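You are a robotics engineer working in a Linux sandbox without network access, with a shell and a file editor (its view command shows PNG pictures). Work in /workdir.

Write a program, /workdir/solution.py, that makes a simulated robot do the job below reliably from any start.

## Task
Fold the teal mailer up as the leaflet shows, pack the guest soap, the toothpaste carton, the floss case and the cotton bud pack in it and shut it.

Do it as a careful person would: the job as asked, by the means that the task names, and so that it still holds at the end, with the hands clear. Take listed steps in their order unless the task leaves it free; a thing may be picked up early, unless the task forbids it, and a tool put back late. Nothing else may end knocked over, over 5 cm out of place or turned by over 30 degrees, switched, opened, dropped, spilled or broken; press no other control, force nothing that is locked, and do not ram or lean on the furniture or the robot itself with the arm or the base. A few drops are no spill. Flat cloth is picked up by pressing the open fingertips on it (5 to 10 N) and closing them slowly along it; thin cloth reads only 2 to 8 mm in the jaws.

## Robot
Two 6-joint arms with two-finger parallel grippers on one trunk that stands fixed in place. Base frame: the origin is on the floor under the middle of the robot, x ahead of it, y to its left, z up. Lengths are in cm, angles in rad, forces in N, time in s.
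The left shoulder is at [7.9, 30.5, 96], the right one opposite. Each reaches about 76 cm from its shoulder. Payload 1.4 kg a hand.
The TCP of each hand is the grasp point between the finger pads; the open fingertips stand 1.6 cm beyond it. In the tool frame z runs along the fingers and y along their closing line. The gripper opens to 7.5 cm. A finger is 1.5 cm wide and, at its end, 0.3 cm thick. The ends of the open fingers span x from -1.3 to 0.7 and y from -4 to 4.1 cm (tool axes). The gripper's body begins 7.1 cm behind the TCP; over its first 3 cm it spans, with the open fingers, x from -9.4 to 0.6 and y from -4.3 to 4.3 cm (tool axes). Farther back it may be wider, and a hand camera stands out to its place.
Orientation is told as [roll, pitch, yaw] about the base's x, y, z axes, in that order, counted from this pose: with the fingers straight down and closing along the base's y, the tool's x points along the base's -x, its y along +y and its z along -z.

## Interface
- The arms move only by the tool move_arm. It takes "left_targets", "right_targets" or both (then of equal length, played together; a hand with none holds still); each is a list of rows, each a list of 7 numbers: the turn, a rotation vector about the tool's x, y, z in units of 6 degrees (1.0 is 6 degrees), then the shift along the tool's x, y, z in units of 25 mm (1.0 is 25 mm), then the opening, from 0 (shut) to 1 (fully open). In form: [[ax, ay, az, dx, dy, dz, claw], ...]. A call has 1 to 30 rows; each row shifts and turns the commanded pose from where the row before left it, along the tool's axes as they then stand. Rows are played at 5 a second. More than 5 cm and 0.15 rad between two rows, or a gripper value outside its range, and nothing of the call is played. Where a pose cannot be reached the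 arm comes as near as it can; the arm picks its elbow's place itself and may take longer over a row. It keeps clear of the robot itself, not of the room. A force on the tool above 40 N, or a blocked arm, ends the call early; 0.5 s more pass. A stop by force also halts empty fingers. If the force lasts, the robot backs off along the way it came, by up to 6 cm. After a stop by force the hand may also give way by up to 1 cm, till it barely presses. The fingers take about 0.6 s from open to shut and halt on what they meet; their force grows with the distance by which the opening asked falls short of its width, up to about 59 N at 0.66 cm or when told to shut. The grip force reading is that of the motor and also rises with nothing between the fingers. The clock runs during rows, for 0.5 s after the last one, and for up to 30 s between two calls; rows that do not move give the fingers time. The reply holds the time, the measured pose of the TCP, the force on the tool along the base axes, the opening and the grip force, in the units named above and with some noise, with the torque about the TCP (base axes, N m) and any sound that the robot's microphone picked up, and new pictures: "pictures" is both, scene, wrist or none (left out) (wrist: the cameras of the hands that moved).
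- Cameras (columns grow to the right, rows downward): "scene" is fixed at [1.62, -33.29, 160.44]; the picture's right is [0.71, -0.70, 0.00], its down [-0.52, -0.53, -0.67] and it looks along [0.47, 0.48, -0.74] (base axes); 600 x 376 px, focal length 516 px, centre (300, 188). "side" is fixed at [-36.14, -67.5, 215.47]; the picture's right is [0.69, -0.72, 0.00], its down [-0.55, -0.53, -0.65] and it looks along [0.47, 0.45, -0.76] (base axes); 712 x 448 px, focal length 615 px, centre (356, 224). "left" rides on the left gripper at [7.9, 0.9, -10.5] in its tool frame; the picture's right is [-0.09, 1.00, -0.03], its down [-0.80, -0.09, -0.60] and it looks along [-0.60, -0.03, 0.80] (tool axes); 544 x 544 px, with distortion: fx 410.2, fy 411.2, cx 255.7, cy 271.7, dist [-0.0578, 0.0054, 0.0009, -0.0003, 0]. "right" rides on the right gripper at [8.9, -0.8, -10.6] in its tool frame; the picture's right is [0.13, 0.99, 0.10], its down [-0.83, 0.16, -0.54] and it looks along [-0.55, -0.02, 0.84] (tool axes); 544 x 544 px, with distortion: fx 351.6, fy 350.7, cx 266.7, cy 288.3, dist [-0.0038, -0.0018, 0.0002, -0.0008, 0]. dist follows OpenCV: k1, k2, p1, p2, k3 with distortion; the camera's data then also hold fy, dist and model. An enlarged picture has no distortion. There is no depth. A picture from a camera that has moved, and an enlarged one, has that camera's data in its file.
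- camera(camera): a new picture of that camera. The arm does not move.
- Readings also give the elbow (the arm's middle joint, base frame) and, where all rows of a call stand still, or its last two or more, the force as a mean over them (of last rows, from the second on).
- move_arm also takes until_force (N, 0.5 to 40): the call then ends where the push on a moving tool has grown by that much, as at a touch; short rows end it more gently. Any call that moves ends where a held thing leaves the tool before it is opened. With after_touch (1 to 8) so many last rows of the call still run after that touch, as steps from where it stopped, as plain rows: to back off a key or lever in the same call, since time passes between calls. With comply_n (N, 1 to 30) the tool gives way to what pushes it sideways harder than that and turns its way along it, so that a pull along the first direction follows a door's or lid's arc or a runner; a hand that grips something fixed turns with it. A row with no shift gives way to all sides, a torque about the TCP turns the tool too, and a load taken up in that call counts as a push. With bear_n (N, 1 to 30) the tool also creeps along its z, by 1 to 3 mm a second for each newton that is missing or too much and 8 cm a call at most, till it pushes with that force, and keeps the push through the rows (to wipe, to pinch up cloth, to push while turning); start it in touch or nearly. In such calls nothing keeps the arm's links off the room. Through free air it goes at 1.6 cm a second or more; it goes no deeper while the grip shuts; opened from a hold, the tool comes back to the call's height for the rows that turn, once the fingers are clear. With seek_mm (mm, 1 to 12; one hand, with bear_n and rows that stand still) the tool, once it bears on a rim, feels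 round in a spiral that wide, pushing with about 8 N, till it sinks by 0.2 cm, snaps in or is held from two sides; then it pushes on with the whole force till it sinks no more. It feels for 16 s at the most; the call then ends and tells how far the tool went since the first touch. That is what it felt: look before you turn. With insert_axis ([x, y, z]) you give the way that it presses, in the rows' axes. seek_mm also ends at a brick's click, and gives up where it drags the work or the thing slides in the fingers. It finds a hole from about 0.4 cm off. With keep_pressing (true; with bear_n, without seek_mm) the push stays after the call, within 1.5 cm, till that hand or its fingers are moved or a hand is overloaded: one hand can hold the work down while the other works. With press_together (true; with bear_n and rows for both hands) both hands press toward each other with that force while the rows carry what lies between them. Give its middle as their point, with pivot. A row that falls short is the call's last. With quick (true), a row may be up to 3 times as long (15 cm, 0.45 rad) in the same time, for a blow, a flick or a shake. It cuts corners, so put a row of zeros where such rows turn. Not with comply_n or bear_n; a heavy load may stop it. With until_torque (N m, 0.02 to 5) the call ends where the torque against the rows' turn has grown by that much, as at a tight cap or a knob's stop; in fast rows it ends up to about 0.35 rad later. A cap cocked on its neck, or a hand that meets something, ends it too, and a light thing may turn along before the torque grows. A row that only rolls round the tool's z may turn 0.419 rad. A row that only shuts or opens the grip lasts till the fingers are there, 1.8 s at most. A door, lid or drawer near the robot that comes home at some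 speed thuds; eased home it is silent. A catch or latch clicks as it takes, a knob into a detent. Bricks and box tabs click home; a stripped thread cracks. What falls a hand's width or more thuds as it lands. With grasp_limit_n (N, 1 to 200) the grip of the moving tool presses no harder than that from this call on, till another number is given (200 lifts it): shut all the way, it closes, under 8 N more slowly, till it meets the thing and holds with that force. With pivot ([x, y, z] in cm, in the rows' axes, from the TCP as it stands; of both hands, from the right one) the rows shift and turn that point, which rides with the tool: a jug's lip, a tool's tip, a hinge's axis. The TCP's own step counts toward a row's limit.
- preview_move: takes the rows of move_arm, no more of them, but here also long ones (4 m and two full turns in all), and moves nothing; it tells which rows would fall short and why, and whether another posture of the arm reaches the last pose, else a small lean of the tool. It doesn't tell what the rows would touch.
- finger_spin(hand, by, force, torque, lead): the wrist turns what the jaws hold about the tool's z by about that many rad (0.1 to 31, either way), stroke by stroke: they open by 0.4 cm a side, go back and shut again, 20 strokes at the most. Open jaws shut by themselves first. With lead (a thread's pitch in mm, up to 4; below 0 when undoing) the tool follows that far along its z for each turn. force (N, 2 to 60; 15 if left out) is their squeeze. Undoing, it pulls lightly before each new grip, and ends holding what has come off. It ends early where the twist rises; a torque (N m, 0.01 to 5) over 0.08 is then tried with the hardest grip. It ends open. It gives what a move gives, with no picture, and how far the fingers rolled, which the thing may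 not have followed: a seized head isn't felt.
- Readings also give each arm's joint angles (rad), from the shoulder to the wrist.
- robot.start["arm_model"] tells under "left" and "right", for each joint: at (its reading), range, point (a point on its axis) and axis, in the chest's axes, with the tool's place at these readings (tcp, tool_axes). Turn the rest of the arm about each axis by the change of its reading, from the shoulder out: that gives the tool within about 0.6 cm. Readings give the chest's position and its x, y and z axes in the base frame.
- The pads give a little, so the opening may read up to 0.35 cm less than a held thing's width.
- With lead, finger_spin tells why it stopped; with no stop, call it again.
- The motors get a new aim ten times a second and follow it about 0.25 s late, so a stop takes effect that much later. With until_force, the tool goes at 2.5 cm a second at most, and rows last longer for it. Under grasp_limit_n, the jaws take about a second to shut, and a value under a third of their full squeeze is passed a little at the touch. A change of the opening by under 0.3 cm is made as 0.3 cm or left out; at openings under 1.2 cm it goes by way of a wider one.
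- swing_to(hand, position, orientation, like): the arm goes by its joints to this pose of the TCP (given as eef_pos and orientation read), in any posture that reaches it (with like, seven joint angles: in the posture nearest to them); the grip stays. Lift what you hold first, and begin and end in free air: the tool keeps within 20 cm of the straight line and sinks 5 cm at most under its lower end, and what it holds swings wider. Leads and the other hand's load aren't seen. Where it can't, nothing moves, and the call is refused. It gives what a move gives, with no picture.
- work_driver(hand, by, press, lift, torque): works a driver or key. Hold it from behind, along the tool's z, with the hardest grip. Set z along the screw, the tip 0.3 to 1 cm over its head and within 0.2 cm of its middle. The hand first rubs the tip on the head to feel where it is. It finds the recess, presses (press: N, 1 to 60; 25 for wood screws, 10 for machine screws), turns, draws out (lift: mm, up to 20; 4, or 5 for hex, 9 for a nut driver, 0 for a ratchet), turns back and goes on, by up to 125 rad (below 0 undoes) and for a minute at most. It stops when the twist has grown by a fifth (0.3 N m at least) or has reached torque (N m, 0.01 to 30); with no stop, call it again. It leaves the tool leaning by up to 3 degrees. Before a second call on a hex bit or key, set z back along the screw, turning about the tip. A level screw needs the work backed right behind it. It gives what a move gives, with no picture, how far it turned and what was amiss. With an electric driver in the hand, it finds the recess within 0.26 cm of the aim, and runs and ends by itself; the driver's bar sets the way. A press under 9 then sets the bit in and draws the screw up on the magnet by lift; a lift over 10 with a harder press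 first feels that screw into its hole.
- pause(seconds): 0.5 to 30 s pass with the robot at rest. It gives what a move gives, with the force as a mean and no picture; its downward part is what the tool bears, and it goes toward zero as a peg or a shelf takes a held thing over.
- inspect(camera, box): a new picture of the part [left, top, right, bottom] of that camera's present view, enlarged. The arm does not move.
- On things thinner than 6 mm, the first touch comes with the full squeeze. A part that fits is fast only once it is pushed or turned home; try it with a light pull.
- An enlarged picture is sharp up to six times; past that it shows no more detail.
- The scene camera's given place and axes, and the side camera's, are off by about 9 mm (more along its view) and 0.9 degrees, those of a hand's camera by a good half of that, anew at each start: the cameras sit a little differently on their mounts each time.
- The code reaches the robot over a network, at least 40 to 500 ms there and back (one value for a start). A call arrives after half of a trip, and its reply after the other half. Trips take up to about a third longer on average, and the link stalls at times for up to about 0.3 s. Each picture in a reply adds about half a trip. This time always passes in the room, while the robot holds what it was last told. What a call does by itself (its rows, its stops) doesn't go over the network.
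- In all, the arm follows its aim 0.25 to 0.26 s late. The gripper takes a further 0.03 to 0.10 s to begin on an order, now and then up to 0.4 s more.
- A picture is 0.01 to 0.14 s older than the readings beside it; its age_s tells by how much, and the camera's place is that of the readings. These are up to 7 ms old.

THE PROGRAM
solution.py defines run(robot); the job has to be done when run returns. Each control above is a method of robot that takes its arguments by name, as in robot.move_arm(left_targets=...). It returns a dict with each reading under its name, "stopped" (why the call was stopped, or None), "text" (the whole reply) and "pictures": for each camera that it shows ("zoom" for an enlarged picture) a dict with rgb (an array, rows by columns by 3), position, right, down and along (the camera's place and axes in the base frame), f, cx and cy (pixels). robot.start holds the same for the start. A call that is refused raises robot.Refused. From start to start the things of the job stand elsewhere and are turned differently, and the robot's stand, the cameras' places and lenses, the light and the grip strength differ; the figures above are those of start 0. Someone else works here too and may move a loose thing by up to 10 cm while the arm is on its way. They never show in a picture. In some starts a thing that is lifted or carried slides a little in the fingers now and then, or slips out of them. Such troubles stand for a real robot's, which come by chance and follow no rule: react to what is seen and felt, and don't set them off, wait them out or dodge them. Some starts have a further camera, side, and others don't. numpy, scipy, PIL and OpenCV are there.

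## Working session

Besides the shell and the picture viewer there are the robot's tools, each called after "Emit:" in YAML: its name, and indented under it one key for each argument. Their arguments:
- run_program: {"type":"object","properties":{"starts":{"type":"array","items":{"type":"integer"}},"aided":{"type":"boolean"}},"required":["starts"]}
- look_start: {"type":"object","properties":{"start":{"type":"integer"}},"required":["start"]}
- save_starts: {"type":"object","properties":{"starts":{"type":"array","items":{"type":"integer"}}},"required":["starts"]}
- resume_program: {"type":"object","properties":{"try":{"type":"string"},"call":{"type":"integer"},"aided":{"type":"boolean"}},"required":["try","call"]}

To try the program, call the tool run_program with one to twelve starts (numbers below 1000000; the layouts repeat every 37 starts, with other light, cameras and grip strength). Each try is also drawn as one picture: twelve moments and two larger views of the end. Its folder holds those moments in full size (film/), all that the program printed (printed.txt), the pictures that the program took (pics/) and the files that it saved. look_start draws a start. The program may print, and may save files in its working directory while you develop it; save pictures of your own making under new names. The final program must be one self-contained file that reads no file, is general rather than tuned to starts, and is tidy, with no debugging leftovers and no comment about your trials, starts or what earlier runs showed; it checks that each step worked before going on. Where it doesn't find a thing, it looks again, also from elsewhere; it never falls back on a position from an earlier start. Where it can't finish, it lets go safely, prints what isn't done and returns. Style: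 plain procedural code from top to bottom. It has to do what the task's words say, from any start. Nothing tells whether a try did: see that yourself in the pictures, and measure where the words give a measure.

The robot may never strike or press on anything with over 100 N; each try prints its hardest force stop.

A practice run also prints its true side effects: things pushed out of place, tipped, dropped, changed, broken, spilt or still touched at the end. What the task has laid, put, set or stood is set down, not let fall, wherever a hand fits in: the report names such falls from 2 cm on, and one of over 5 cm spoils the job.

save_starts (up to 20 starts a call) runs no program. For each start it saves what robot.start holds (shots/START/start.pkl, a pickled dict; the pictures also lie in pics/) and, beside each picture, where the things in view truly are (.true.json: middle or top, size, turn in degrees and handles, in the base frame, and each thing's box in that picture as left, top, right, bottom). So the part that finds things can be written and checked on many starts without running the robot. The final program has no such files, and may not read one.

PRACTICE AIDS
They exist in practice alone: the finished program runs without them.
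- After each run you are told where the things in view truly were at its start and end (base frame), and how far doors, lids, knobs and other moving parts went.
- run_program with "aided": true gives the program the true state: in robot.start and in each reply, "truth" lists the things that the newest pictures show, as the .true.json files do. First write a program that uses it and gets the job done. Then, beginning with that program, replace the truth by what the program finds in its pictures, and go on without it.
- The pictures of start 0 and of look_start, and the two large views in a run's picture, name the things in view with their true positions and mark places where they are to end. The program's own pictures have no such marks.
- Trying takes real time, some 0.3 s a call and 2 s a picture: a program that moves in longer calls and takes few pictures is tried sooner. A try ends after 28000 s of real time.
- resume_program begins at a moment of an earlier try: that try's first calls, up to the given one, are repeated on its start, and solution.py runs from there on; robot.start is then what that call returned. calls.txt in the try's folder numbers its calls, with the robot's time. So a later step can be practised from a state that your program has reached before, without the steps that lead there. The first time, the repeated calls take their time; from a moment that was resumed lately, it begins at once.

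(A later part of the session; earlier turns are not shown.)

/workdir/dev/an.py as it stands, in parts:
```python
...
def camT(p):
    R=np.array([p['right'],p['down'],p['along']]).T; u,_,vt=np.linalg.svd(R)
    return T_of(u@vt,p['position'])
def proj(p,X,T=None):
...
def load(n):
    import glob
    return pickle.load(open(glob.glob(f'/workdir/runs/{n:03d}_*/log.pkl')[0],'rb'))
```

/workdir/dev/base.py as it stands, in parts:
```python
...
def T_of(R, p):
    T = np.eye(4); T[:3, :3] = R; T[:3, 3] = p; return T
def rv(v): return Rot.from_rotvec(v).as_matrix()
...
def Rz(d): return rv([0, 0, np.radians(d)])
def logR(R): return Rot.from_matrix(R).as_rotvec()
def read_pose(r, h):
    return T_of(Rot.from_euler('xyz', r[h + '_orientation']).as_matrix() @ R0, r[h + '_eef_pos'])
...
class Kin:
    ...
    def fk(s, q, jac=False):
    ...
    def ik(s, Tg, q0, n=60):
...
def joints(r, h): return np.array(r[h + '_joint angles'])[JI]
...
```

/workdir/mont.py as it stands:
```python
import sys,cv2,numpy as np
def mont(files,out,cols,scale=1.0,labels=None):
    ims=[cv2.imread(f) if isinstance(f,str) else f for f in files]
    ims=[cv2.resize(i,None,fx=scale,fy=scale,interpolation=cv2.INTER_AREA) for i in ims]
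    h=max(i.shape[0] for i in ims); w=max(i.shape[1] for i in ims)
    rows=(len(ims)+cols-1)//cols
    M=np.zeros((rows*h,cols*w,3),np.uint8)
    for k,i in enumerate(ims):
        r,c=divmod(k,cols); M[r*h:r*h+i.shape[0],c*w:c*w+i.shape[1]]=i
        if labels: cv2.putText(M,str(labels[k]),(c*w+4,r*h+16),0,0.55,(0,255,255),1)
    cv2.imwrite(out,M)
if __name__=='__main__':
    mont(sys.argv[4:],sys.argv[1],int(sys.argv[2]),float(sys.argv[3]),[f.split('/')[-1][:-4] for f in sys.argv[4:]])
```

Emit:
run_program:
  starts: [0,2,3]
  aided: true

```text
start 0: the program ran to its end; ended at 100 s after 35 calls; force stops 0; side effects: none; picture: runs/006_start0/film.png
truly, at the start (base frame, cm): teal mailer middle [40.7, 19.9, 73.9], turned -97.0 degrees; guest soap middle [54.3, 47.6, 74.7], turned -84.0 degrees; teal mailer inside top [41.1, 19.8, 74.0], turned -97.0 degrees; toothpaste carton middle [69.0, 0.3, 74.7], turned -58.0 degrees; floss case middle [41.3, 50.4, 74.6], turned -47.0 degrees; cotton bud pack middle [51.7, -20.3, 74.6], turned 56.0 degrees; teal mailer left front ear middle [33.4, 33.4, 73.9], turned to -0.0 degrees (shut 90.0, open 0.0); teal mailer left wall top middle [42.6, 36.5, 73.9], turned to 0.0 degrees (shut 90.0, open 0.0); teal mailer left outer wall middle [42.3, 33.2, 73.9], turned to -0.0 degrees (shut 90.0, open 0.0); teal mailer left inner wall middle [43.0, 39.9, 73.9], turned to 0.0 degrees (shut 90.0, open 0.0); teal mailer front wall middle [31.8, 20.9, 73.9], turned to 0.0 degrees (shut 90.0, open 0.0); teal mailer left back ear middle [50.9, 31.4, 73.9], turned to 0.0 degrees (shut 90.0, open 0.0); teal mailer back wall middle [49.6, 18.8, 73.9], turned to -0.0 degrees (shut 90.0, open 0.0); teal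 mailer right front ear middle [30.5, 8.4, 73.9], turned to -0.0 degrees (shut 90.0, open 0.0); teal mailer left lid wing middle [59.7, 29.2, 73.9], turned to 0.0 degrees (shut 90.0, open 0.0); teal mailer right outer wall middle [39.1, 6.6, 73.9], turned to -0.0 degrees (shut 90.0, open 0.0)
truly, at the end (base frame, cm): teal mailer middle [40.7, 19.9, 73.9], turned -97.0 degrees; guest soap middle [54.3, 47.6, 74.7], turned -84.0 degrees; teal mailer inside top [41.1, 19.8, 74.0], turned -97.0 degrees; toothpaste carton middle [69.0, 0.3, 74.7], turned -58.0 degrees; floss case middle [41.3, 50.4, 74.6], turned -47.0 degrees; cotton bud pack middle [51.7, -20.3, 74.6], turned 56.0 degrees; teal mailer left front ear middle [33.4, 33.4, 73.9], turned to -0.0 degrees (shut 90.0, open 0.0); teal mailer left inner wall middle [43.0, 39.9, 73.9], turned to 0.0 degrees (shut 90.0, open 0.0); teal mailer left wall top middle [42.6, 36.5, 73.9], turned to 0.0 degrees (shut 90.0, open 0.0); teal mailer left outer wall middle [42.3, 33.2, 73.9], turned to -0.0 degrees (shut 90.0, open 0.0); teal mailer front wall middle [31.8, 20.9, 73.9], turned to 0.0 degrees (shut 90.0, open 0.0); teal mailer left back ear middle [50.9, 31.4, 73.9], turned to 0.0 degrees (shut 90.0, open 0.0); teal mailer back wall middle [49.6, 18.8, 73.9], turned to -0.0 degrees (shut 90.0, open 0.0); teal mailer right front ear middle [30.5, 8.4, 73.9], turned to -0.0 degrees (shut 90.0, open 0.0); teal mailer left lid wing middle [59.7, 29.2, 73.9], turned to 0.0 degrees (shut 90.0, open 0.0); teal mailer right outer wall middle [39.1, 6.6, 73.9], turned to -0.0 degrees (shut 90.0, open 0.0)
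truly, parts that move: teal mailer left front ear turns from 90 (shut) to 0 (open) degrees: -0 at the start, -0 to -0 on the way, -0 at the end; teal mailer left wall top turns from 90 (shut) to 0 (open) degrees: 0 at the start, 0 to 0 on the way, 0 at the end; teal mailer left outer wall turns from 90 (shut) to 0 (open) degrees: -0 at the start, -0 to -0 on the way, -0 at the end; teal mailer left inner wall turns from 90 (shut) to 0 (open) degrees: 0 at the start, 0 to 0 on the way, 0 at the end; teal mailer front wall turns from 90 (shut) to 0 (open) degrees: 0 at the start, 0 to 0 on the way, 0 at the end; teal mailer left back ear turns from 90 (shut) to 0 (open) degrees: 0 at the start, 0 to 0 on the way, 0 at the end; teal mailer back wall turns from 90 (shut) to 0 (open) degrees: -0 at the start, -0 to -0 on the way, -0 at the end; teal mailer right front ear turns from 90 (shut) to 0 (open) degrees: -0 at the start, -0 to -0 on the way, -0 at the end

start 2: the program ran to its end; ended at 98 s after 35 calls; force stops 0; side effects: none; picture: runs/006_start2/film.png
truly, at the start (base frame, cm): teal mailer middle [44.3, 0.1, 73.8], turned -86.0 degrees; guest soap middle [57.4, 19.9, 74.6], turned 105.0 degrees; teal mailer inside top [44.7, 0.2, 73.9], turned -86.0 degrees; toothpaste carton middle [43.6, 29.6, 74.6], turned 152.0 degrees; floss case middle [37.9, -30.4, 74.5], turned 31.0 degrees; cotton bud pack middle [35.0, -24.1, 74.5], turned -172.0 degrees; teal mailer left front ear middle [34.6, 12.1, 73.8], turned to -0.0 degrees (shut 90.0, open 0.0); teal mailer front wall middle [35.4, -0.5, 73.8], turned to 0.0 degrees (shut 90.0, open 0.0); teal mailer right front ear middle [36.3, -13.0, 73.8], turned to -0.0 degrees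 (shut 90.0, open 0.0); teal mailer left outer wall middle [43.3, 13.5, 73.8], turned to -0.0 degrees (shut 90.0, open 0.0); teal mailer left wall top middle [43.1, 16.9, 73.8], turned to 0.0 degrees (shut 90.0, open 0.0); teal mailer left inner wall middle [42.9, 20.2, 73.8], turned to 0.0 degrees (shut 90.0, open 0.0); teal mailer right outer wall middle [45.2, -13.2, 73.8], turned to -0.0 degrees (shut 90.0, open 0.0); teal mailer right wall top middle [45.4, -16.6, 73.8], turned to 0.0 degrees (shut 90.0, open 0.0); teal mailer right inner wall middle [45.6, -19.9, 73.8], turned to 0.0 degrees (shut 90.0, open 0.0); teal mailer left back ear middle [52.2, 13.3, 73.8], turned to 0.0 degrees (shut 90.0, open 0.0)
truly, at the end (base frame, cm): teal mailer middle [44.3, 0.1, 73.8], turned -86.0 degrees; guest soap middle [57.4, 19.9, 74.6], turned 105.0 degrees; teal mailer inside top [44.7, 0.2, 73.9], turned -86.0 degrees; toothpaste carton middle [43.6, 29.6, 74.6], turned 152.0 degrees; floss case middle [37.9, -30.4, 74.5], turned 31.0 degrees; cotton bud pack middle [35.0, -24.1, 74.5], turned -172.0 degrees; teal mailer left inner wall middle [42.9, 20.2, 73.8], turned to 0.0 degrees (shut 90.0, open 0.0); teal mailer right inner wall middle [45.6, -19.9, 73.8], turned to 0.0 degrees (shut 90.0, open 0.0); teal mailer left wall top middle [43.1, 16.9, 73.8], turned to 0.0 degrees (shut 90.0, open 0.0); teal mailer right front ear middle [36.3, -13.0, 73.8], turned to -0.0 degrees (shut 90.0, open 0.0); teal mailer right wall top middle [45.4, -16.6, 73.8], turned to 0.0 degrees (shut 90.0, open 0.0); teal mailer left front ear middle [34.6, 12.1, 73.8], turned to -0.0 degrees (shut 90.0, open 0.0); teal mailer left outer wall middle [43.3, 13.5, 73.8], turned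 to -0.0 degrees (shut 90.0, open 0.0); teal mailer right outer wall middle [45.2, -13.2, 73.8], turned to -0.0 degrees (shut 90.0, open 0.0); teal mailer left back ear middle [52.2, 13.3, 73.8], turned to 0.0 degrees (shut 90.0, open 0.0)
truly, parts that move: teal mailer left front ear turns from 90 (shut) to 0 (open) degrees: -0 at the start, -0 to -0 on the way, -0 at the end; teal mailer front wall turns from 90 (shut) to 0 (open) degrees: 0 at the start, 0 to 0 on the way, 0 at the end; teal mailer right front ear turns from 90 (shut) to 0 (open) degrees: -0 at the start, -0 to -0 on the way, -0 at the end; teal mailer left outer wall turns from 90 (shut) to 0 (open) degrees: -0 at the start, -0 to -0 on the way, -0 at the end; teal mailer left wall top turns from 90 (shut) to 0 (open) degrees: 0 at the start, 0 to 0 on the way, 0 at the end; teal mailer left inner wall turns from 90 (shut) to 0 (open) degrees: 0 at the start, 0 to 0 on the way, 0 at the end; teal mailer right outer wall turns from 90 (shut) to 0 (open) degrees: -0 at the start, -0 to -0 on the way, -0 at the end; teal mailer right wall top turns from 90 (shut) to 0 (open) degrees: 0 at the start, 0 to 0 on the way, 0 at the end

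start 3: the program ran to its end; ended at 114 s after 35 calls; force stops 0; side effects: none; picture: runs/006_start3/film.png
truly, at the start (base frame, cm): teal mailer middle [39.7, -1.1, 73.2], turned -119.0 degrees; guest soap middle [22.7, 35.7, 74.0], turned 25.0 degrees; teal mailer inside top [40.0, -1.3, 73.3], turned -119.0 degrees; toothpaste carton middle [40.9, -28.2, 74.0], turned 98.0 degrees; floss case middle [23.9, -25.5, 73.9], turned 95.0 degrees; cotton bud pack middle [46.6, 29.8, 73.9], turned -55.0 degrees; teal mailer right outer wall middle [33.2, -12.8, 73.2], turned to -0.0 degrees (shut 90.0, open 0.0); teal mailer right front ear middle [25.8, -7.9, 73.2], turned to -0.0 degrees (shut 90.0, open 0.0); teal mailer right wall top middle [31.5, -15.8, 73.2], turned to 0.0 degrees (shut 90.0, open 0.0); teal mailer right inner wall middle [29.9, -18.7, 73.2], turned to 0.0 degrees (shut 90.0, open 0.0); teal mailer right back ear middle [41.3, -16.4, 73.2], turned to 0.0 degrees (shut 90.0, open 0.0); teal mailer front wall middle [31.9, 3.2, 73.2], turned to 0.0 degrees (shut 90.0, open 0.0); teal mailer back wall middle [47.5, -5.5, 73.2], turned to -0.0 degrees (shut 90.0, open 0.0); teal mailer left front ear middle [38.1, 14.2, 73.2], turned to -0.0 degrees (shut 90.0, open 0.0); teal mailer right lid wing middle [49.7, -19.8, 73.2], turned to 0.0 degrees (shut 90.0, open 0.0); teal mailer lid middle [55.2, -9.7, 73.2], turned to -0.0 degrees (shut 90.0, open 0.0)
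truly, at the end (base frame, cm): teal mailer middle [39.7, -1.1, 73.2], turned -119.0 degrees; guest soap middle [22.7, 35.7, 74.0], turned 25.0 degrees; teal mailer inside top [40.0, -1.3, 73.3], turned -119.0 degrees; toothpaste carton middle [40.9, -28.2, 74.0], turned 98.0 degrees; floss case middle [23.9, -25.5, 73.9], turned 95.0 degrees; cotton bud pack middle [46.6, 29.8, 73.9], turned -55.0 degrees; teal mailer right inner wall middle [29.9, -18.7, 73.2], turned to 0.0 degrees (shut 90.0, open 0.0); teal mailer right wall top middle [31.5, -15.8, 73.2], turned to 0.0 degrees (shut 90.0, open 0.0); teal mailer right back ear middle [41.3, -16.4, 73.2], turned to 0.0 degrees (shut 90.0, open 0.0); teal mailer left front ear middle [38.1, 14.2, 73.2], turned to -0.0 degrees (shut 90.0, open 0.0); teal mailer right outer wall middle [33.2, -12.8, 73.2], turned to -0.0 degrees (shut 90.0, open 0.0); teal mailer right lid wing middle [49.7, -19.8, 73.2], turned to 0.0 degrees (shut 90.0, open 0.0); teal mailer left inner wall middle [49.5, 16.5, 73.2], turned to 0.0 degrees (shut 90.0, open 0.0); teal mailer right front ear middle [25.8, -7.9, 73.2], turned to -0.0 degrees (shut 90.0, open 0.0); teal mailer left wall top middle [47.8, 13.6, 73.2], turned to 0.0 degrees (shut 90.0, open 0.0); teal mailer left outer wall middle [46.2, 10.6, 73.2], turned to -0.0 degrees (shut 90.0, open 0.0)
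truly, parts that move: teal mailer right outer wall turns from 90 (shut) to 0 (open) degrees: -0 at the start, -0 to -0 on the way, -0 at the end; teal mailer right front ear turns from 90 (shut) to 0 (open) degrees: -0 at the start, -0 to -0 on the way, -0 at the end; teal mailer right wall top turns from 90 (shut) to 0 (open) degrees: 0 at the start, 0 to 0 on the way, 0 at the end; teal mailer right inner wall turns from 90 (shut) to 0 (open) degrees: 0 at the start, 0 to 0 on the way, 0 at the end; teal mailer right back ear turns from 90 (shut) to 0 (open) degrees: 0 at the start, 0 to 0 on the way, 0 at the end; teal mailer front wall turns from 90 (shut) to 0 (open) degrees: 0 at the start, 0 to 0 on the way, 0 at the end; teal mailer back wall turns from 90 (shut) to 0 (open) degrees: -0 at the start, -0 to -0 on the way, -0 at the end; teal mailer left front ear turns from 90 (shut) to 0 (open) degrees: -0 at the start, -0 to -0 on the way, -0 at the end
```

```bash
cd /workdir/dev; cat > vis.py <<'E'
from scipy.ndimage import map_coordinates
def inv(T): return T_of(T[:3, :3].T, -T[:3, :3].T @ T[:3, 3])
def app(T, X): return np.asarray(X) @ T[:3, :3].T + T[:3, 3]
def small(x): return T_of(rv(x[3:6]), x[:3])
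def camT(p):
    u, _, vt = np.linalg.svd(np.array([p['right'], p['down'], p['along']]).T)
    return T_of(u @ vt, p['position'])
def pix(p, c):
    z = np.maximum(c[..., 2], 0.5); x = c[..., 0] / z; y = c[..., 1] / z
    if p.get('dist') is not None:
        k1, k2, p1, p2, k3 = p['dist']; r2 = np.minimum(x * x + y * y, 2.5); d = 1 + k1 * r2 + k2 * r2 ** 2 + k3 * r2 ** 3
        x, y = x * d + 2 * p1 * x * y + p2 * (r2 + 2 * x * x), y * d + p1 * (r2 + 2 * y * y) + 2 * p2 * x * y
    return np.stack([p['f'] * x + p['cx'] - 0.5, p.get('fy', p['f']) * y + p['cy'] - 0.5], -1)
def project(p, T, X): return pix(p, (np.asarray(X) - T[:3, 3]) @ T[:3, :3])
HALF = 0.15
def mirror(pts): return pts + [(-x, y) for x, y in pts[::-1]]
def build_panels():
    P = {}
    P['base'] = (None, (0, 0), (0, 1), mirror([(10.33, -5.9), (10.33, 5.9)]), (1, 3, 0, 2))
    P['front'] = ('base', (0, -5.9), (0, -1), mirror([(0.55, -11.05), (0.95, -11.45), (1.1, -12.0), (10.12, -12.0), (10.12, -5.9)]), (3, 4, 5))
    P['back'] = ('base', (0, 5.9), (0, 1), mirror([(10.12, 5.9), (10.12, 12.02)]), (0, 1, 2, 3))
    P['lid'] = ('back', (0, 12.0), (0, 1), mirror([(9.34, 12.0), (9.34, 23.53)]), (0, 1, 2, 3))
    P['tuck'] = ('lid', (0, 23.45), (0, 1), mirror([(8.82, 23.45), (8.82, 26.8), (8.65, 27.64), (8.18, 28.36), (7.46, 28.83), (6.62, 29.0)]), (11,))
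    ear = [(9.98, 6.23), (15.17, 6.23), (15.59, 6.64), (15.59, 10.24), (13.1, 11.62), (9.98, 11.85)]
    for k, s in (('R', 1), ('L', -1)):
        f = lambda pts, t=1: [(s * x, t * y) for x, y in pts]
        P['fear' + k] = ('front', (s * 9.98, 0), (s, 0), f(ear, -1), (5,))
        P['bear' + k] = ('back', (s * 9.98, 0), (s, 0), f(ear), (5,))
        P['outer' + k] = ('base', (s * 10.33, 0), (s, 0), f([(10.33, -6.04), (16.58, -6.04), (16.58, 6.04), (10.33, 6.04)]), (1, 3))
        P['top' + k] = ('outer' + k, (s * 16.42, 0), (s, 0), f([(16.42, -5.66), (17.1, -5.64), (17.1, 5.64), (16.42, 5.66)]), (1, 3))
        P['inner' + k] = ('top' + k, (s * 17.1, 0), (s, 0), f([(17.1, -5.64), (23.16, -5.34), (23.16, 5.34), (17.1, 5.64)]), (3,))
        P['wing' + k] = ('lid', (s * 9.2, 0), (s, 0), f([(9.2, 12.28), (9.95, 12.38), (11.0, 12.86), (12.0, 13.68), (12.85, 14.65), (13.7, 15.85), (14.49, 17.17), (14.49, 21.0), (9.2, 22.9)]), (8,))
    return P
PANELS = build_panels()
def panel_frames(M, ang):
    F = {}
    for n, (par, pt, d, _, _h) in PANELS.items():
        if par is None: F[n] = M; continue
        R = rv(np.radians(ang.get(n, 0.0)) * np.array([d[1], -d[0], 0.0])); p = np.array([pt[0], pt[1], 0.0])
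        F[n] = F[par] @ T_of(R, p - R @ p)
    return F
def edge_samples(name, gap=0.5):
    poly = np.array(PANELS[name][3]); hid = PANELS[name][4]; X = []; N = []
    sg = np.sign(np.sum(poly[:, 0] * np.roll(poly[:, 1], -1) - poly[:, 1] * np.roll(poly[:, 0], -1)))
    for i in range(len(poly)):
        if i in hid: continue
        a, b = poly[i], poly[(i + 1) % len(poly)]; L = np.linalg.norm(b - a); n = max(1, int(L / gap))
        for t in (np.arange(n) + 0.5) / n:
            X.append(a + t * (b - a)); N.append(sg * np.array([b[1] - a[1], a[0] - b[0]]) / L)
    return np.array(X).reshape(-1, 2), np.array(N).reshape(-1, 2)
def flat_outline():
    X, N = map(np.concatenate, zip(*[edge_samples(n) for n in PANELS]))
    polys = [np.array(v[3], np.float32) for v in PANELS.values()]
    free = [all(cv2.pointPolygonTest(q, tuple(map(float, x + 0.6 * n)), False) < 0 for q in polys) for x, n in zip(X, N)]
    tab = (np.abs(X[:, 0]) > 23) & (np.abs(np.abs(X[:, 1]) - 3.1) < 1.4)
    k = np.array(free) & ~tab
    return np.c_[X[k], np.full(k.sum(), HALF)], np.c_[N[k], np.zeros(k.sum())]
OUTLINE = flat_outline()
def hand_parts(w):
    parts = []
    secs = [(1.6, -0.7, 0.2), (-1.0, -3.1, 0.6), (-3.5, -5.5, 1.55), (-5.3, -9.4, 2.3), (-6.6, -9.4, 2.3)]
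    for s in (1, -1):
        for a, b in zip(secs, secs[1:]):
            parts.append(np.array([(x, s * (w / 2 + y), z) for z, x0, t in (a, b) for x in (x0, 0.6) for y in (0, t)]))
    parts.append(np.array([(x, y, z) for x in (-9.4, 0.8) for y in (-4.4, 4.4) for z in (-5.5, -9.5)]))
    return parts
def hand_mask(p, E, w, grow=9):
    m = np.zeros(p['rgb'].shape[:2], np.uint8)
    for X in hand_parts(w):
        cv2.fillConvexPoly(m, cv2.convexHull(np.clip(project(p, E, X), -3000, 3000).astype(np.int32)), 1)
    return cv2.dilate(m, np.ones((2 * grow + 1, 2 * grow + 1), np.uint8)) > 0
def tealness(rgb):
    f = cv2.GaussianBlur(rgb.astype(np.float32), (0, 0), 0.7)
    return f[..., 1] - f[..., 0], f
def teal_mask(rgb):
    f = cv2.GaussianBlur(rgb.astype(np.float32), (0, 0), 1.0); r, g, b = f[..., 0], f[..., 1], f[..., 2]
    return (g - r > 0.2 * (g + r) + 2) & (b < 1.3 * g) & (b > 0.55 * g)
def find_edges(img, uv, nv, reach, block=None):
    t = np.arange(-reach, reach + 0.01, 0.5)
    P = uv[:, None] + t[None, :, None] * nv[:, None]
    v = map_coordinates(img, [P[..., 1], P[..., 0]], order=1, mode='nearest')
    g = v[:, :-4] - v[:, 4:]; t = t[2:-2]
    i = np.argmax(g * (1 - 0.3 * (t / reach) ** 2), 1); k = np.arange(len(uv)); j = np.clip(i, 1, len(t) - 2)
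    a, b, c = g[k, j - 1], g[k, j], g[k, j + 1]
    off = t[j] + 0.25 * np.clip((a - c) / np.minimum(a - 2 * b + c, -1e-6), -2, 2)
    H, W = img.shape; q = uv + off[:, None] * nv
    ok = (i == j) & (q[:, 0] > 3) & (q[:, 0] < W - 4) & (q[:, 1] > 3) & (q[:, 1] < H - 4)
    if block is not None: ok &= ~block[np.clip(q[:, 1], 0, H - 1).astype(int), np.clip(q[:, 0], 0, W - 1).astype(int)]
    return q, np.where(ok, b, 0)
def normals_px(p, T, X, N):
    uv = project(p, T, X); tg = project(p, T, X + 0.05 * np.cross([0, 0, 1.0], N)) - uv
    nv = np.c_[tg[:, 1], -tg[:, 0]]; nv /= np.linalg.norm(nv, axis=1)[:, None] + 1e-9
    return uv, nv * np.sign(np.sum(nv * (project(p, T, X + 0.05 * N) - uv), 1))[:, None]
def fit_flat(p, T, block=None, coarse=True):
    """T: camera in the mailer frame. Returns refined T, matches, information."""
    X, N = OUTLINE; img, _ = tealness(p['rgb']); mask = teal_mask(p['rgb'])
    level = np.median(img[mask]) if mask.sum() > 50 else 30
    if coarse:
        val = np.where(mask, 1.0, -1.0).astype(np.float32)
        if block is not None: val[block] = 0
        val = cv2.GaussianBlur(val, (0, 0), 2); best = (-1e9, T); H, W = val.shape
        sh = np.array([(a, b) for a in range(-48, 49, 4) for b in range(-48, 49, 4)])
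        for roll in np.radians([-6, -3, 0, 3, 6]):
            T1 = T @ T_of(rv([0, 0, roll]), 0); uv, nv = normals_px(p, T1, X[::2], N[::2])
            def at(q):
                q = (q[None] + sh[:, None]).round().astype(int); ok = (q[..., 0] >= 0) & (q[..., 0] < W) & (q[..., 1] >= 0) & (q[..., 1] < H)
                return np.where(ok, val[np.clip(q[..., 1], 0, H - 1), np.clip(q[..., 0], 0, W - 1)], 0)
            sc = (at(uv - 7 * nv) - at(uv + 7 * nv)).sum(1); i = sc.argmax()
            if sc[i] > best[0]: best = (sc[i], T1 @ T_of(rv([sh[i, 1] / p['f'], -sh[i, 0] / p['f'], 0]), 0))
        T = best[1]
    T0 = T
    for reach in (16, 12, 8, 6, 4, 3, 3):
        uv, nv = normals_px(p, T, X, N); q, s = find_edges(img, uv, nv, reach, block)
        k = (s > 0.2 * level) & (app(inv(T), X)[:, 2] > 3)
        if k.sum() < 12: return None
        for _ in range(3):
            r = np.sum((project(p, T, X[k]) - q[k]) * nv[k], 1)
            J = np.array([(np.sum((project(p, T @ small(e), X[k]) - q[k]) * nv[k], 1) - r) / 1e-4 for e in np.eye(6) * 1e-4]).T
            w = 1 / (1 + (r / (reach / 5)) ** 2); A = J.T @ (J * w[:, None]); D = inv(T0) @ T
            W0 = np.diag([1, 1, 1, 400, 400, 400.]) * 0.3
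            T = T @ small(-np.linalg.solve(A + W0, J.T @ (w * r) + W0 @ np.r_[D[:3, 3], logR(D[:3, :3])]))
    good = np.abs(r) < 1.2
    return T, (X[k][good], q[k][good], nv[k][good]), A, r
E
cat >> an.py <<'E'
exec(open('/workdir/dev/vis.py').read())
def loadp(s): return pickle.load(open(f'/workdir/runs/{s}/log.pkl','rb'))
def trueM(r):
    m=[t for t in r['truth'] if t['name']=='teal mailer'][0]
    return T_of(Rz(m['yaw']),m['centre'])
E
cat > a3.py <<'E'
from an import *
out={}
for st in (0,2,3):
    L=loadp(f'006_start{st}'); M=trueM(L[0]); ims=[]; D=[]
    for r in L[1:]:
        for h in ('left','right'):
            if h not in r.get('pictures',{}): continue
            p=r['pictures'][h]; C=camT(p); Tr=read_pose(r,h); E=inv(Tr)@C
            blk=hand_mask(p,E,r[h+'_gripper_width'],14)
            f=fit_flat(p,inv(M)@C,blk)
            if f is None: print('none'); continue
            T,(X,q,nv),A,res=f
            Tt=M@T@inv(E); d=Tt[:3,3]-Tr[:3,3]; a=np.degrees(logR(Tt[:3,:3]@Tr[:3,:3].T))
            if st==2: print(h[0],len(X),len(res),f'{np.median(np.abs(res)):.2f}',d,a,joints(r,h))
            D.append((h,r,p,E,f))
            im=p['rgb'].copy(); im[blk]=im[blk]//2+np.array([40,0,0],np.uint8)
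            for u in project(p,T,OUTLINE[0]): cv2.circle(im,tuple(np.round(np.clip(u,-9,999)).astype(int)),1,(255,255,0),-1)
            for u in q: cv2.circle(im,tuple(np.round(u).astype(int)),1,(255,0,0),-1)
            ims.append(im[...,::-1].copy())
    out[st]=(L[0],M,D)
    if st==2: mont(ims[::3],'/workdir/m.png',4,0.8)
pickle.dump(out,open('/workdir/cal.pkl','wb'))
E
python3 a3.py
```

```text
l 146 146 0.12 [-0.66 -0.88 -0.22] [-3.53 -1.86  1.28] [0.73 0.8  1.07 1.15 1.99 0.68]
l 245 246 0.11 [-0.72 -0.65  0.58] [-2.84 -2.27  0.53] [ 0.5   0.1   1.97  0.55  1.59 -0.21]
l 206 207 0.16 [-0.86 -0.71  0.18] [-3.38 -1.63  0.91] [ 0.74  0.34  1.76  0.63  1.87 -0.15]
l 194 194 0.17 [-0.88 -1.14  0.1 ] [-3.55 -1.16  0.87] [0.9  0.5  1.54 0.7  2.06 0.62]
l 185 186 0.13 [-0.63 -0.3  -0.01] [-2.28 -2.38  1.19] [ 0.46  0.9   0.92  1.14  1.45 -1.04]
l 160 161 0.09 [-0.79 -0.33  0.57] [-2.62 -1.9   0.64] [ 0.58  0.35  2.02  0.15  1.44 -0.67]
l 141 142 0.09 [-0.7  -0.43  0.29] [-2.14 -2.2   0.88] [ 0.46  0.7   1.35  0.79  1.23 -0.61]
l 153 154 0.15 [-0.91 -0.64 -0.47] [-3.18 -1.47  1.28] [ 0.8   0.95  0.73  1.25  1.82 -0.69]
l 213 213 0.10 [-0.62 -0.24  0.37] [-1.9  -2.47  0.95] [ 0.3   0.74  1.15  0.99  1.13 -0.78]
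l 175 175 0.13 [-0.59 -0.94  0.71] [-3.01 -1.88  0.87] [0.62 0.35 1.81 0.52 1.67 0.67]
l 230 230 0.14 [-0.82 -0.27 -0.06] [-3.14 -1.94  1.52] [ 0.69  0.62  1.11  1.21  1.84 -1.04]
l 231 231 0.13 [-0.43 -0.65  0.63] [-2.28 -2.59  0.87] [0.33 0.29 1.58 0.97 1.37 0.27]
l 217 217 0.11 [-0.62 -0.02  0.55] [-2.17 -2.54  0.91] [ 0.35  0.39  1.64  0.67  1.31 -1.26]
l 145 145 0.07 [-0.57 -0.99  0.11] [-3.28 -1.77  1.2 ] [0.7  0.83 0.95 1.12 1.89 0.76]
l 229 229 0.18 [-0.61 -1.39 -0.36] [-3.42 -1.53  1.71] [0.87 0.76 1.05 1.34 2.03 1.19]
l 196 196 0.16 [-0.53 -0.83  0.6 ] [-2.43 -2.11  0.93] [0.47 0.53 1.33 1.01 1.3  0.52]
r 159 159 0.12 [ 0.85  0.04 -0.71] [ 1.53  3.6  -2.42] [0.33 0.14 2.02 0.45 1.36 0.07]
r 186 186 0.19 [ 0.91 -0.56 -1.03] [ 0.48  2.42 -3.45] [0.65 0.55 1.12 1.31 1.71 0.54]
r 228 228 0.13 [ 0.37  0.44 -1.07] [ 1.53  3.68 -2.08] [ 0.39 -0.03  2.24  0.28  1.4  -0.81]
r 109 110 0.15 [ 0.28 -0.27 -1.65] [ 0.49  2.44 -3.27] [ 0.72  0.57  1.55  0.69  1.81 -0.91]
r 188 189 0.16 [ 0.46  0.13 -1.17] [ 0.58  3.28 -2.85] [ 0.56  0.39  1.45  0.93  1.54 -0.37]
r 140 141 0.16 [ 0.85  0.05 -0.93] [ 1.08  3.53 -2.33] [0.49 0.26 2.12 0.21 1.47 0.06]
r 127 128 0.13 [ 1.01 -0.53 -1.11] [ 0.38  2.48 -3.28] [0.75 0.61 1.25 0.99 1.8  0.65]
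r 136 136 0.15 [ 1.07 -0.61 -1.25] [-0.13  2.47 -3.48] [0.8  0.76 1.01 1.14 1.72 0.7 ]
r 123 124 0.09 [ 0.07  0.4  -0.93] [-0.21  3.76 -3.05] [ 0.42  0.9   0.9   1.18  1.2  -0.59]
r 159 160 0.10 [ 0.49  0.41 -0.64] [ 0.62  4.1  -2.9 ] [ 0.18  1.    0.81  1.22  1.02 -0.35]
r 174 174 0.12 [ 1.02 -0.11 -0.65] [ 1.87  3.83 -2.42] [0.23 0.19 2.02 0.37 1.23 0.37]
r 169 169 0.16 [ 0.33 -0.08 -1.23] [ 0.1   2.99 -3.52] [ 0.62  0.66  1.02  1.25  1.56 -0.45]
r 100 100 0.09 [ 0.85 -0.5  -1.12] [ 0.32  2.77 -3.45] [0.62 0.76 1.11 1.04 1.63 0.41]
r 89 91 0.09 [ 0.2  -0.16 -1.54] [-0.25  3.02 -3.28] [ 0.73  0.77  1.22  0.85  1.61 -0.75]
r 126 126 0.13 [ 0.56  0.12 -0.98] [ 0.3   3.58 -3.06] [0.44 0.8  1.04 1.   1.35 0.01]
r 119 119 0.10 [ 0.93 -0.62 -1.17] [ 0.24  2.58 -3.53] [0.63 1.04 0.45 1.46 1.67 0.68]
```

View /workdir/m.png

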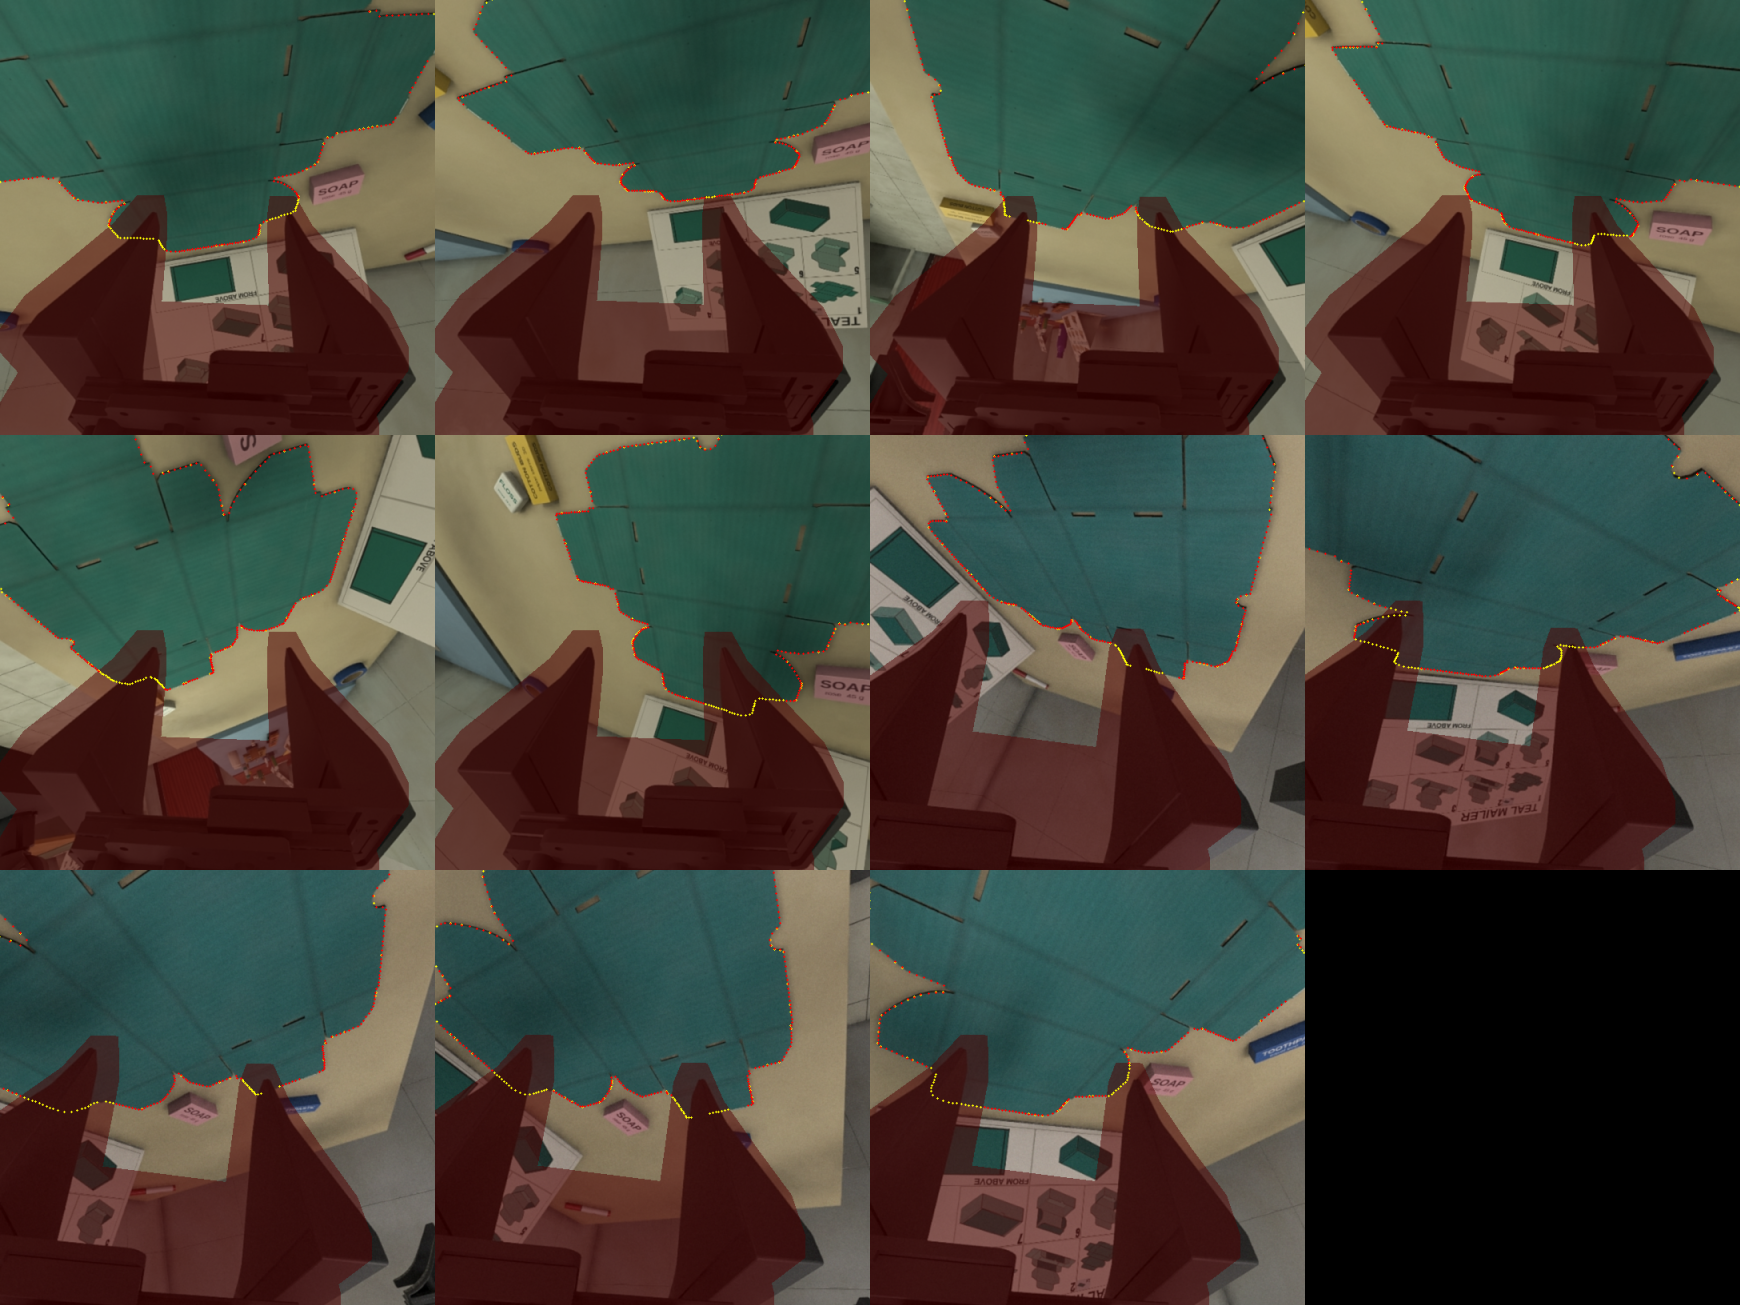

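```bash
cd /workdir/dev; cat > a4.py <<'E'
from an import *
from scipy.optimize import least_squares
out=pickle.load(open('/workdir/cal.pkl','rb'))
def gravity(k,q):
    T,J,P=k.fk(q,True); A=J[3:].T
    # rough link masses at rough centres
    ms=[(1.5,(P[1]+P[2])/2,1),(1.0,(P[2]+P[3])/2,2),(0.45,P[4],3),(0.4,P[5],4),(0.7,app(T,[-4.4,0,-9]),5)]
    tau=np.zeros(6)
    for m,c,last in ms:
        for j in range(last+1): tau[j]+=A[j]@np.cross((c-P[j])/100,[0,0,-9.81*m])
    return tau
for st,(S,M,D) in out.items():
  for h in ('left','right'):
    k=Kin(S,h); Dh=[d for d in D if d[0]==h]
    Q=[];TA=[];dirs=[];prev=None
    for _,r,p,E,f in Dh:
        Tr=read_pose(r,h); q,e=k.ik(Tr,joints(r,h)); Q.append(q); TA.append(gravity(k,q))
        dirs.append(np.sign(q-prev) if prev is not None else np.zeros(6)); prev=q
    print(st,h,'q diff',np.abs(np.array(Q)-[joints(d[1],h) for d in Dh]).max(0)*1000,'E spread',np.std([d[3][:3,3] for d in Dh],0))
    for mode in ('off','flex','dir','all'):
        def res(x,show=False):
            R=[];errs=[]
            for (_,r,p,E,f),q,ta,dr in zip(Dh,Q,TA,dirs):
                dq=x[:6]/57.3
                if mode in('flex','all'): dq=dq+x[18:24]/57.3*ta
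                if mode in('dir','all'): dq=dq+x[24:30]/57.3*dr
                C=small(x[12:18]*[1,1,1,1/57.3,1/57.3,1/57.3])@inv(M)@k.fk(q+dq)@E@small(x[6:12]*[1,1,1,1/57.3,1/57.3,1/57.3])
                d=inv(f[0])@C; e=np.r_[d[:3,3],logR(d[:3,:3])]
                Tt=f[0]@inv(E); Tm=C@inv(E); e2=np.r_[Tm[:3,3]-Tt[:3,3],np.degrees(logR(Tm[:3,:3]@Tt[:3,:3].T))]
                errs.append(e2); R+=list(e2/[.05,.05,.05,.15,.15,.15])
            if show: return np.array(errs)
            return np.r_[R,x[:6]/3,x[6:9]/0.4,x[9:12]/0.5,x[12:15]/0.05,x[15:18]/[.01,.01,.3],x[18:24]/0.5,x[24:30]/0.3]
        s=least_squares(res,np.zeros(30)); x=s.x
        print('  ',mode,'rms',np.sqrt((res(x,True)**2).mean(0)),'off',x[:6],'he',x[6:12],x[18:24] if mode in('flex','all') else '',x[24:30] if mode in ('dir','all') else '')
E
python3 a4.py
```

```text
0 left q diff [1.44 2.57 2.82 4.19 1.62 2.21] E spread [0.02 0.03 0.01]
   off rms [0.09 0.04 0.07 0.07 0.17 0.19] off [-0.21 -0.01  0.54 -0.44 -0.24 -0.57] he [ 0.04 -0.2  -0.87  0.24  0.23  0.2 ]  
   flex rms [0.09 0.04 0.07 0.06 0.15 0.18] off [-0.22  0.02  0.64 -0.54 -0.26 -0.58] he [ 0.04 -0.16 -0.92  0.32  0.2   0.18] [-0.    0.   -0.02  0.01 -0.65  0.  ] 
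   dir rms [0.07 0.03 0.07 0.07 0.17 0.13] off [-0.2   0.13  0.36 -0.41 -0.24 -0.5 ] he [ 0.01 -0.2  -0.93  0.26  0.23  0.21]  [-0.11  0.03  0.05  0.01  0.05 -0.03]
   all rms [0.07 0.03 0.07 0.06 0.15 0.14] off [-0.2   0.21  0.54 -0.46 -0.25 -0.5 ] he [ 0.01 -0.16 -0.98  0.31  0.23  0.21] [ 0.   -0.   -0.02 -0.16 -0.48  0.  ] [-0.12  0.02  0.04 -0.02  0.02 -0.03]
0 right q diff [1.24 3.61 9.64 5.46 1.81 1.47] E spread [0.02 0.01 0.01]
   off rms [0.05 0.06 0.04 0.05 0.09 0.12] off [-0.91 -0.01  0.33  0.99 -1.12 -0.24] he [ 0.07 -0.06 -0.01 -0.12  0.2   0.11]  
   flex rms [0.05 0.06 0.03 0.05 0.08 0.12] off [-0.92 -0.42  0.07  0.92 -1.13 -0.26] he [ 0.08 -0.09  0.05 -0.11  0.18  0.11] [-0.    0.02  0.05  0.17  0.01 -0.  ] 
   dir rms [0.04 0.04 0.03 0.03 0.09 0.09] off [-0.93  0.18  0.14  1.03 -1.15 -0.3 ] he [ 0.05 -0.   -0.09 -0.16  0.2   0.12]  [-0.09  0.01  0.02 -0.01 -0.02 -0.07]
   all rms [0.04 0.04 0.02 0.04 0.08 0.08] off [-0.94 -0.16 -0.3   1.03 -1.14 -0.31] he [ 0.07 -0.03 -0.04 -0.15  0.22  0.13] [0.   0.02 0.08 0.06 0.19 0.  ] [-0.08  0.    0.04  0.   -0.01 -0.07]
2 left q diff [1.56 2.24 4.64 4.47 2.27 2.35] E spread [0.02 0.02 0.02]
   off rms [0.1  0.09 0.2  0.17 0.17 0.17] off [ 0.33 -0.54  0.98 -3.53 -1.17  1.11] he [-0.35 -0.12 -0.27  0.01  0.05  0.17]  
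   flex rms [0.1  0.1  0.09 0.25 0.21 0.19] off [ 0.36 -3.5   4.46 -3.66 -1.05  1.34] he [-0.36 -0.2  -0.19  0.05  0.09  0.17] [-0.    0.19 -0.44  0.21  0.68 -0.  ] 
   dir rms [0.1  0.08 0.18 0.15 0.18 0.15] off [ 0.4  -0.71  1.29 -3.63 -1.12  1.15] he [-0.31 -0.09 -0.31 -0.05  0.06  0.16]  [-0.07  0.01 -0.2  -0.06 -0.11 -0.04]
   all rms [0.1  0.09 0.09 0.24 0.21 0.19] off [ 0.38 -3.18  5.66 -3.65 -1.04  1.31] he [-0.34 -0.18 -0.21  0.03  0.07  0.16] [-0.    0.15 -0.63  0.07  0.4  -0.  ] [-0.01 -0.02 -0.18 -0.14 -0.08 -0.03]
2 right q diff [ 1.36  5.82 11.04  5.12  1.93  1.72] E spread [0.02 0.02 0.01]
   off rms [0.07 0.05 0.06 0.06 0.13 0.14] off [-1.3   0.72 -0.39  1.76 -1.11  3.18] he [-0.05 -0.07  1.19  0.17  0.03  0.12]  
   flex rms [0.07 0.04 0.06 0.07 0.13 0.14] off [-1.3   0.52 -1.4   1.71 -1.12  3.18] he [-0.05 -0.09  1.2   0.19  0.01  0.1 ] [-0.    0.02  0.16  0.24 -0.33 -0.  ] 
   dir rms [0.05 0.05 0.06 0.07 0.12 0.07] off [-1.25  0.99 -0.6   1.77 -1.13  3.24] he [-0.05 -0.02  1.07  0.11 -0.    0.08]  [-0.12 -0.01  0.03  0.02 -0.07  0.  ]
   all rms [0.05 0.04 0.06 0.07 0.11 0.07] off [-1.25  0.98 -1.92  1.75 -1.14  3.24] he [-0.05 -0.01  1.06  0.12 -0.02  0.07] [ 0.    0.01  0.22  0.07 -0.31 -0.  ] [-0.12 -0.01  0.04  0.03 -0.08  0.  ]
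3 left q diff [1.53 3.75 9.07 7.01 1.75 1.97] E spread [0.01 0.01 0.02]
   off rms [0.1  0.06 0.14 0.16 0.16 0.2 ] off [ 0.57  0.13  0.38 -2.32  0.45  2.17] he [-0.05  0.26 -0.41 -0.52  0.15  0.08]  
   flex rms [0.1  0.07 0.09 0.22 0.15 0.2 ] off [ 0.6  -1.64  3.17 -2.37  0.46  2.22] he [-0.05  0.17 -0.34 -0.49  0.17  0.1 ] [ 0.    0.11 -0.42  0.38  0.17 -0.  ] 
   dir rms [0.1  0.07 0.12 0.16 0.15 0.16] off [ 0.59  0.06  0.55 -2.43  0.44  2.17] he [-0.04  0.31 -0.49 -0.51  0.16  0.09]  [-0.07  0.01 -0.14 -0.07  0.03 -0.09]
   all rms [0.1  0.07 0.09 0.21 0.13 0.17] off [ 0.61 -1.39  3.46 -2.32  0.47  2.23] he [-0.05  0.2  -0.38 -0.5   0.17  0.1 ] [-0.    0.09 -0.46  0.19  0.34 -0.  ] [-0.03 -0.01 -0.09 -0.11  0.03 -0.09]
3 right q diff [1.31 2.46 3.44 1.69 1.71 2.44] E spread [0.01 0.02 0.01]
   off rms [0.09 0.1  0.21 0.18 0.2  0.19] off [ 1.49 -0.62  1.34 -5.43  0.09 -1.63] he [-0.11  0.34 -0.46 -0.2  -0.02 -0.08]  
   flex rms [0.1  0.11 0.12 0.25 0.27 0.21] off [ 1.55 -3.59  3.26 -5.33  0.34 -1.32] he [-0.1   0.24 -0.41 -0.21  0.07  0.02] [-0.    0.21 -0.21  0.5   0.54  0.  ] 
   dir rms [0.08 0.1  0.2  0.17 0.21 0.18] off [ 1.52 -1.04  1.9  -5.5   0.2  -1.48] he [-0.1   0.35 -0.51 -0.22  0.   -0.02]  [-0.05  0.16 -0.22 -0.19 -0.05  0.07]
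   all rms [0.1  0.11 0.12 0.26 0.26 0.2 ] off [ 1.55 -3.41  3.27 -5.25  0.36 -1.33] he [-0.1   0.25 -0.42 -0.25  0.07  0.03] [ 0.    0.19 -0.2   0.33  0.53  0.  ] [-0.02  0.04 -0.02 -0.08 -0.02  0.1 ]
```

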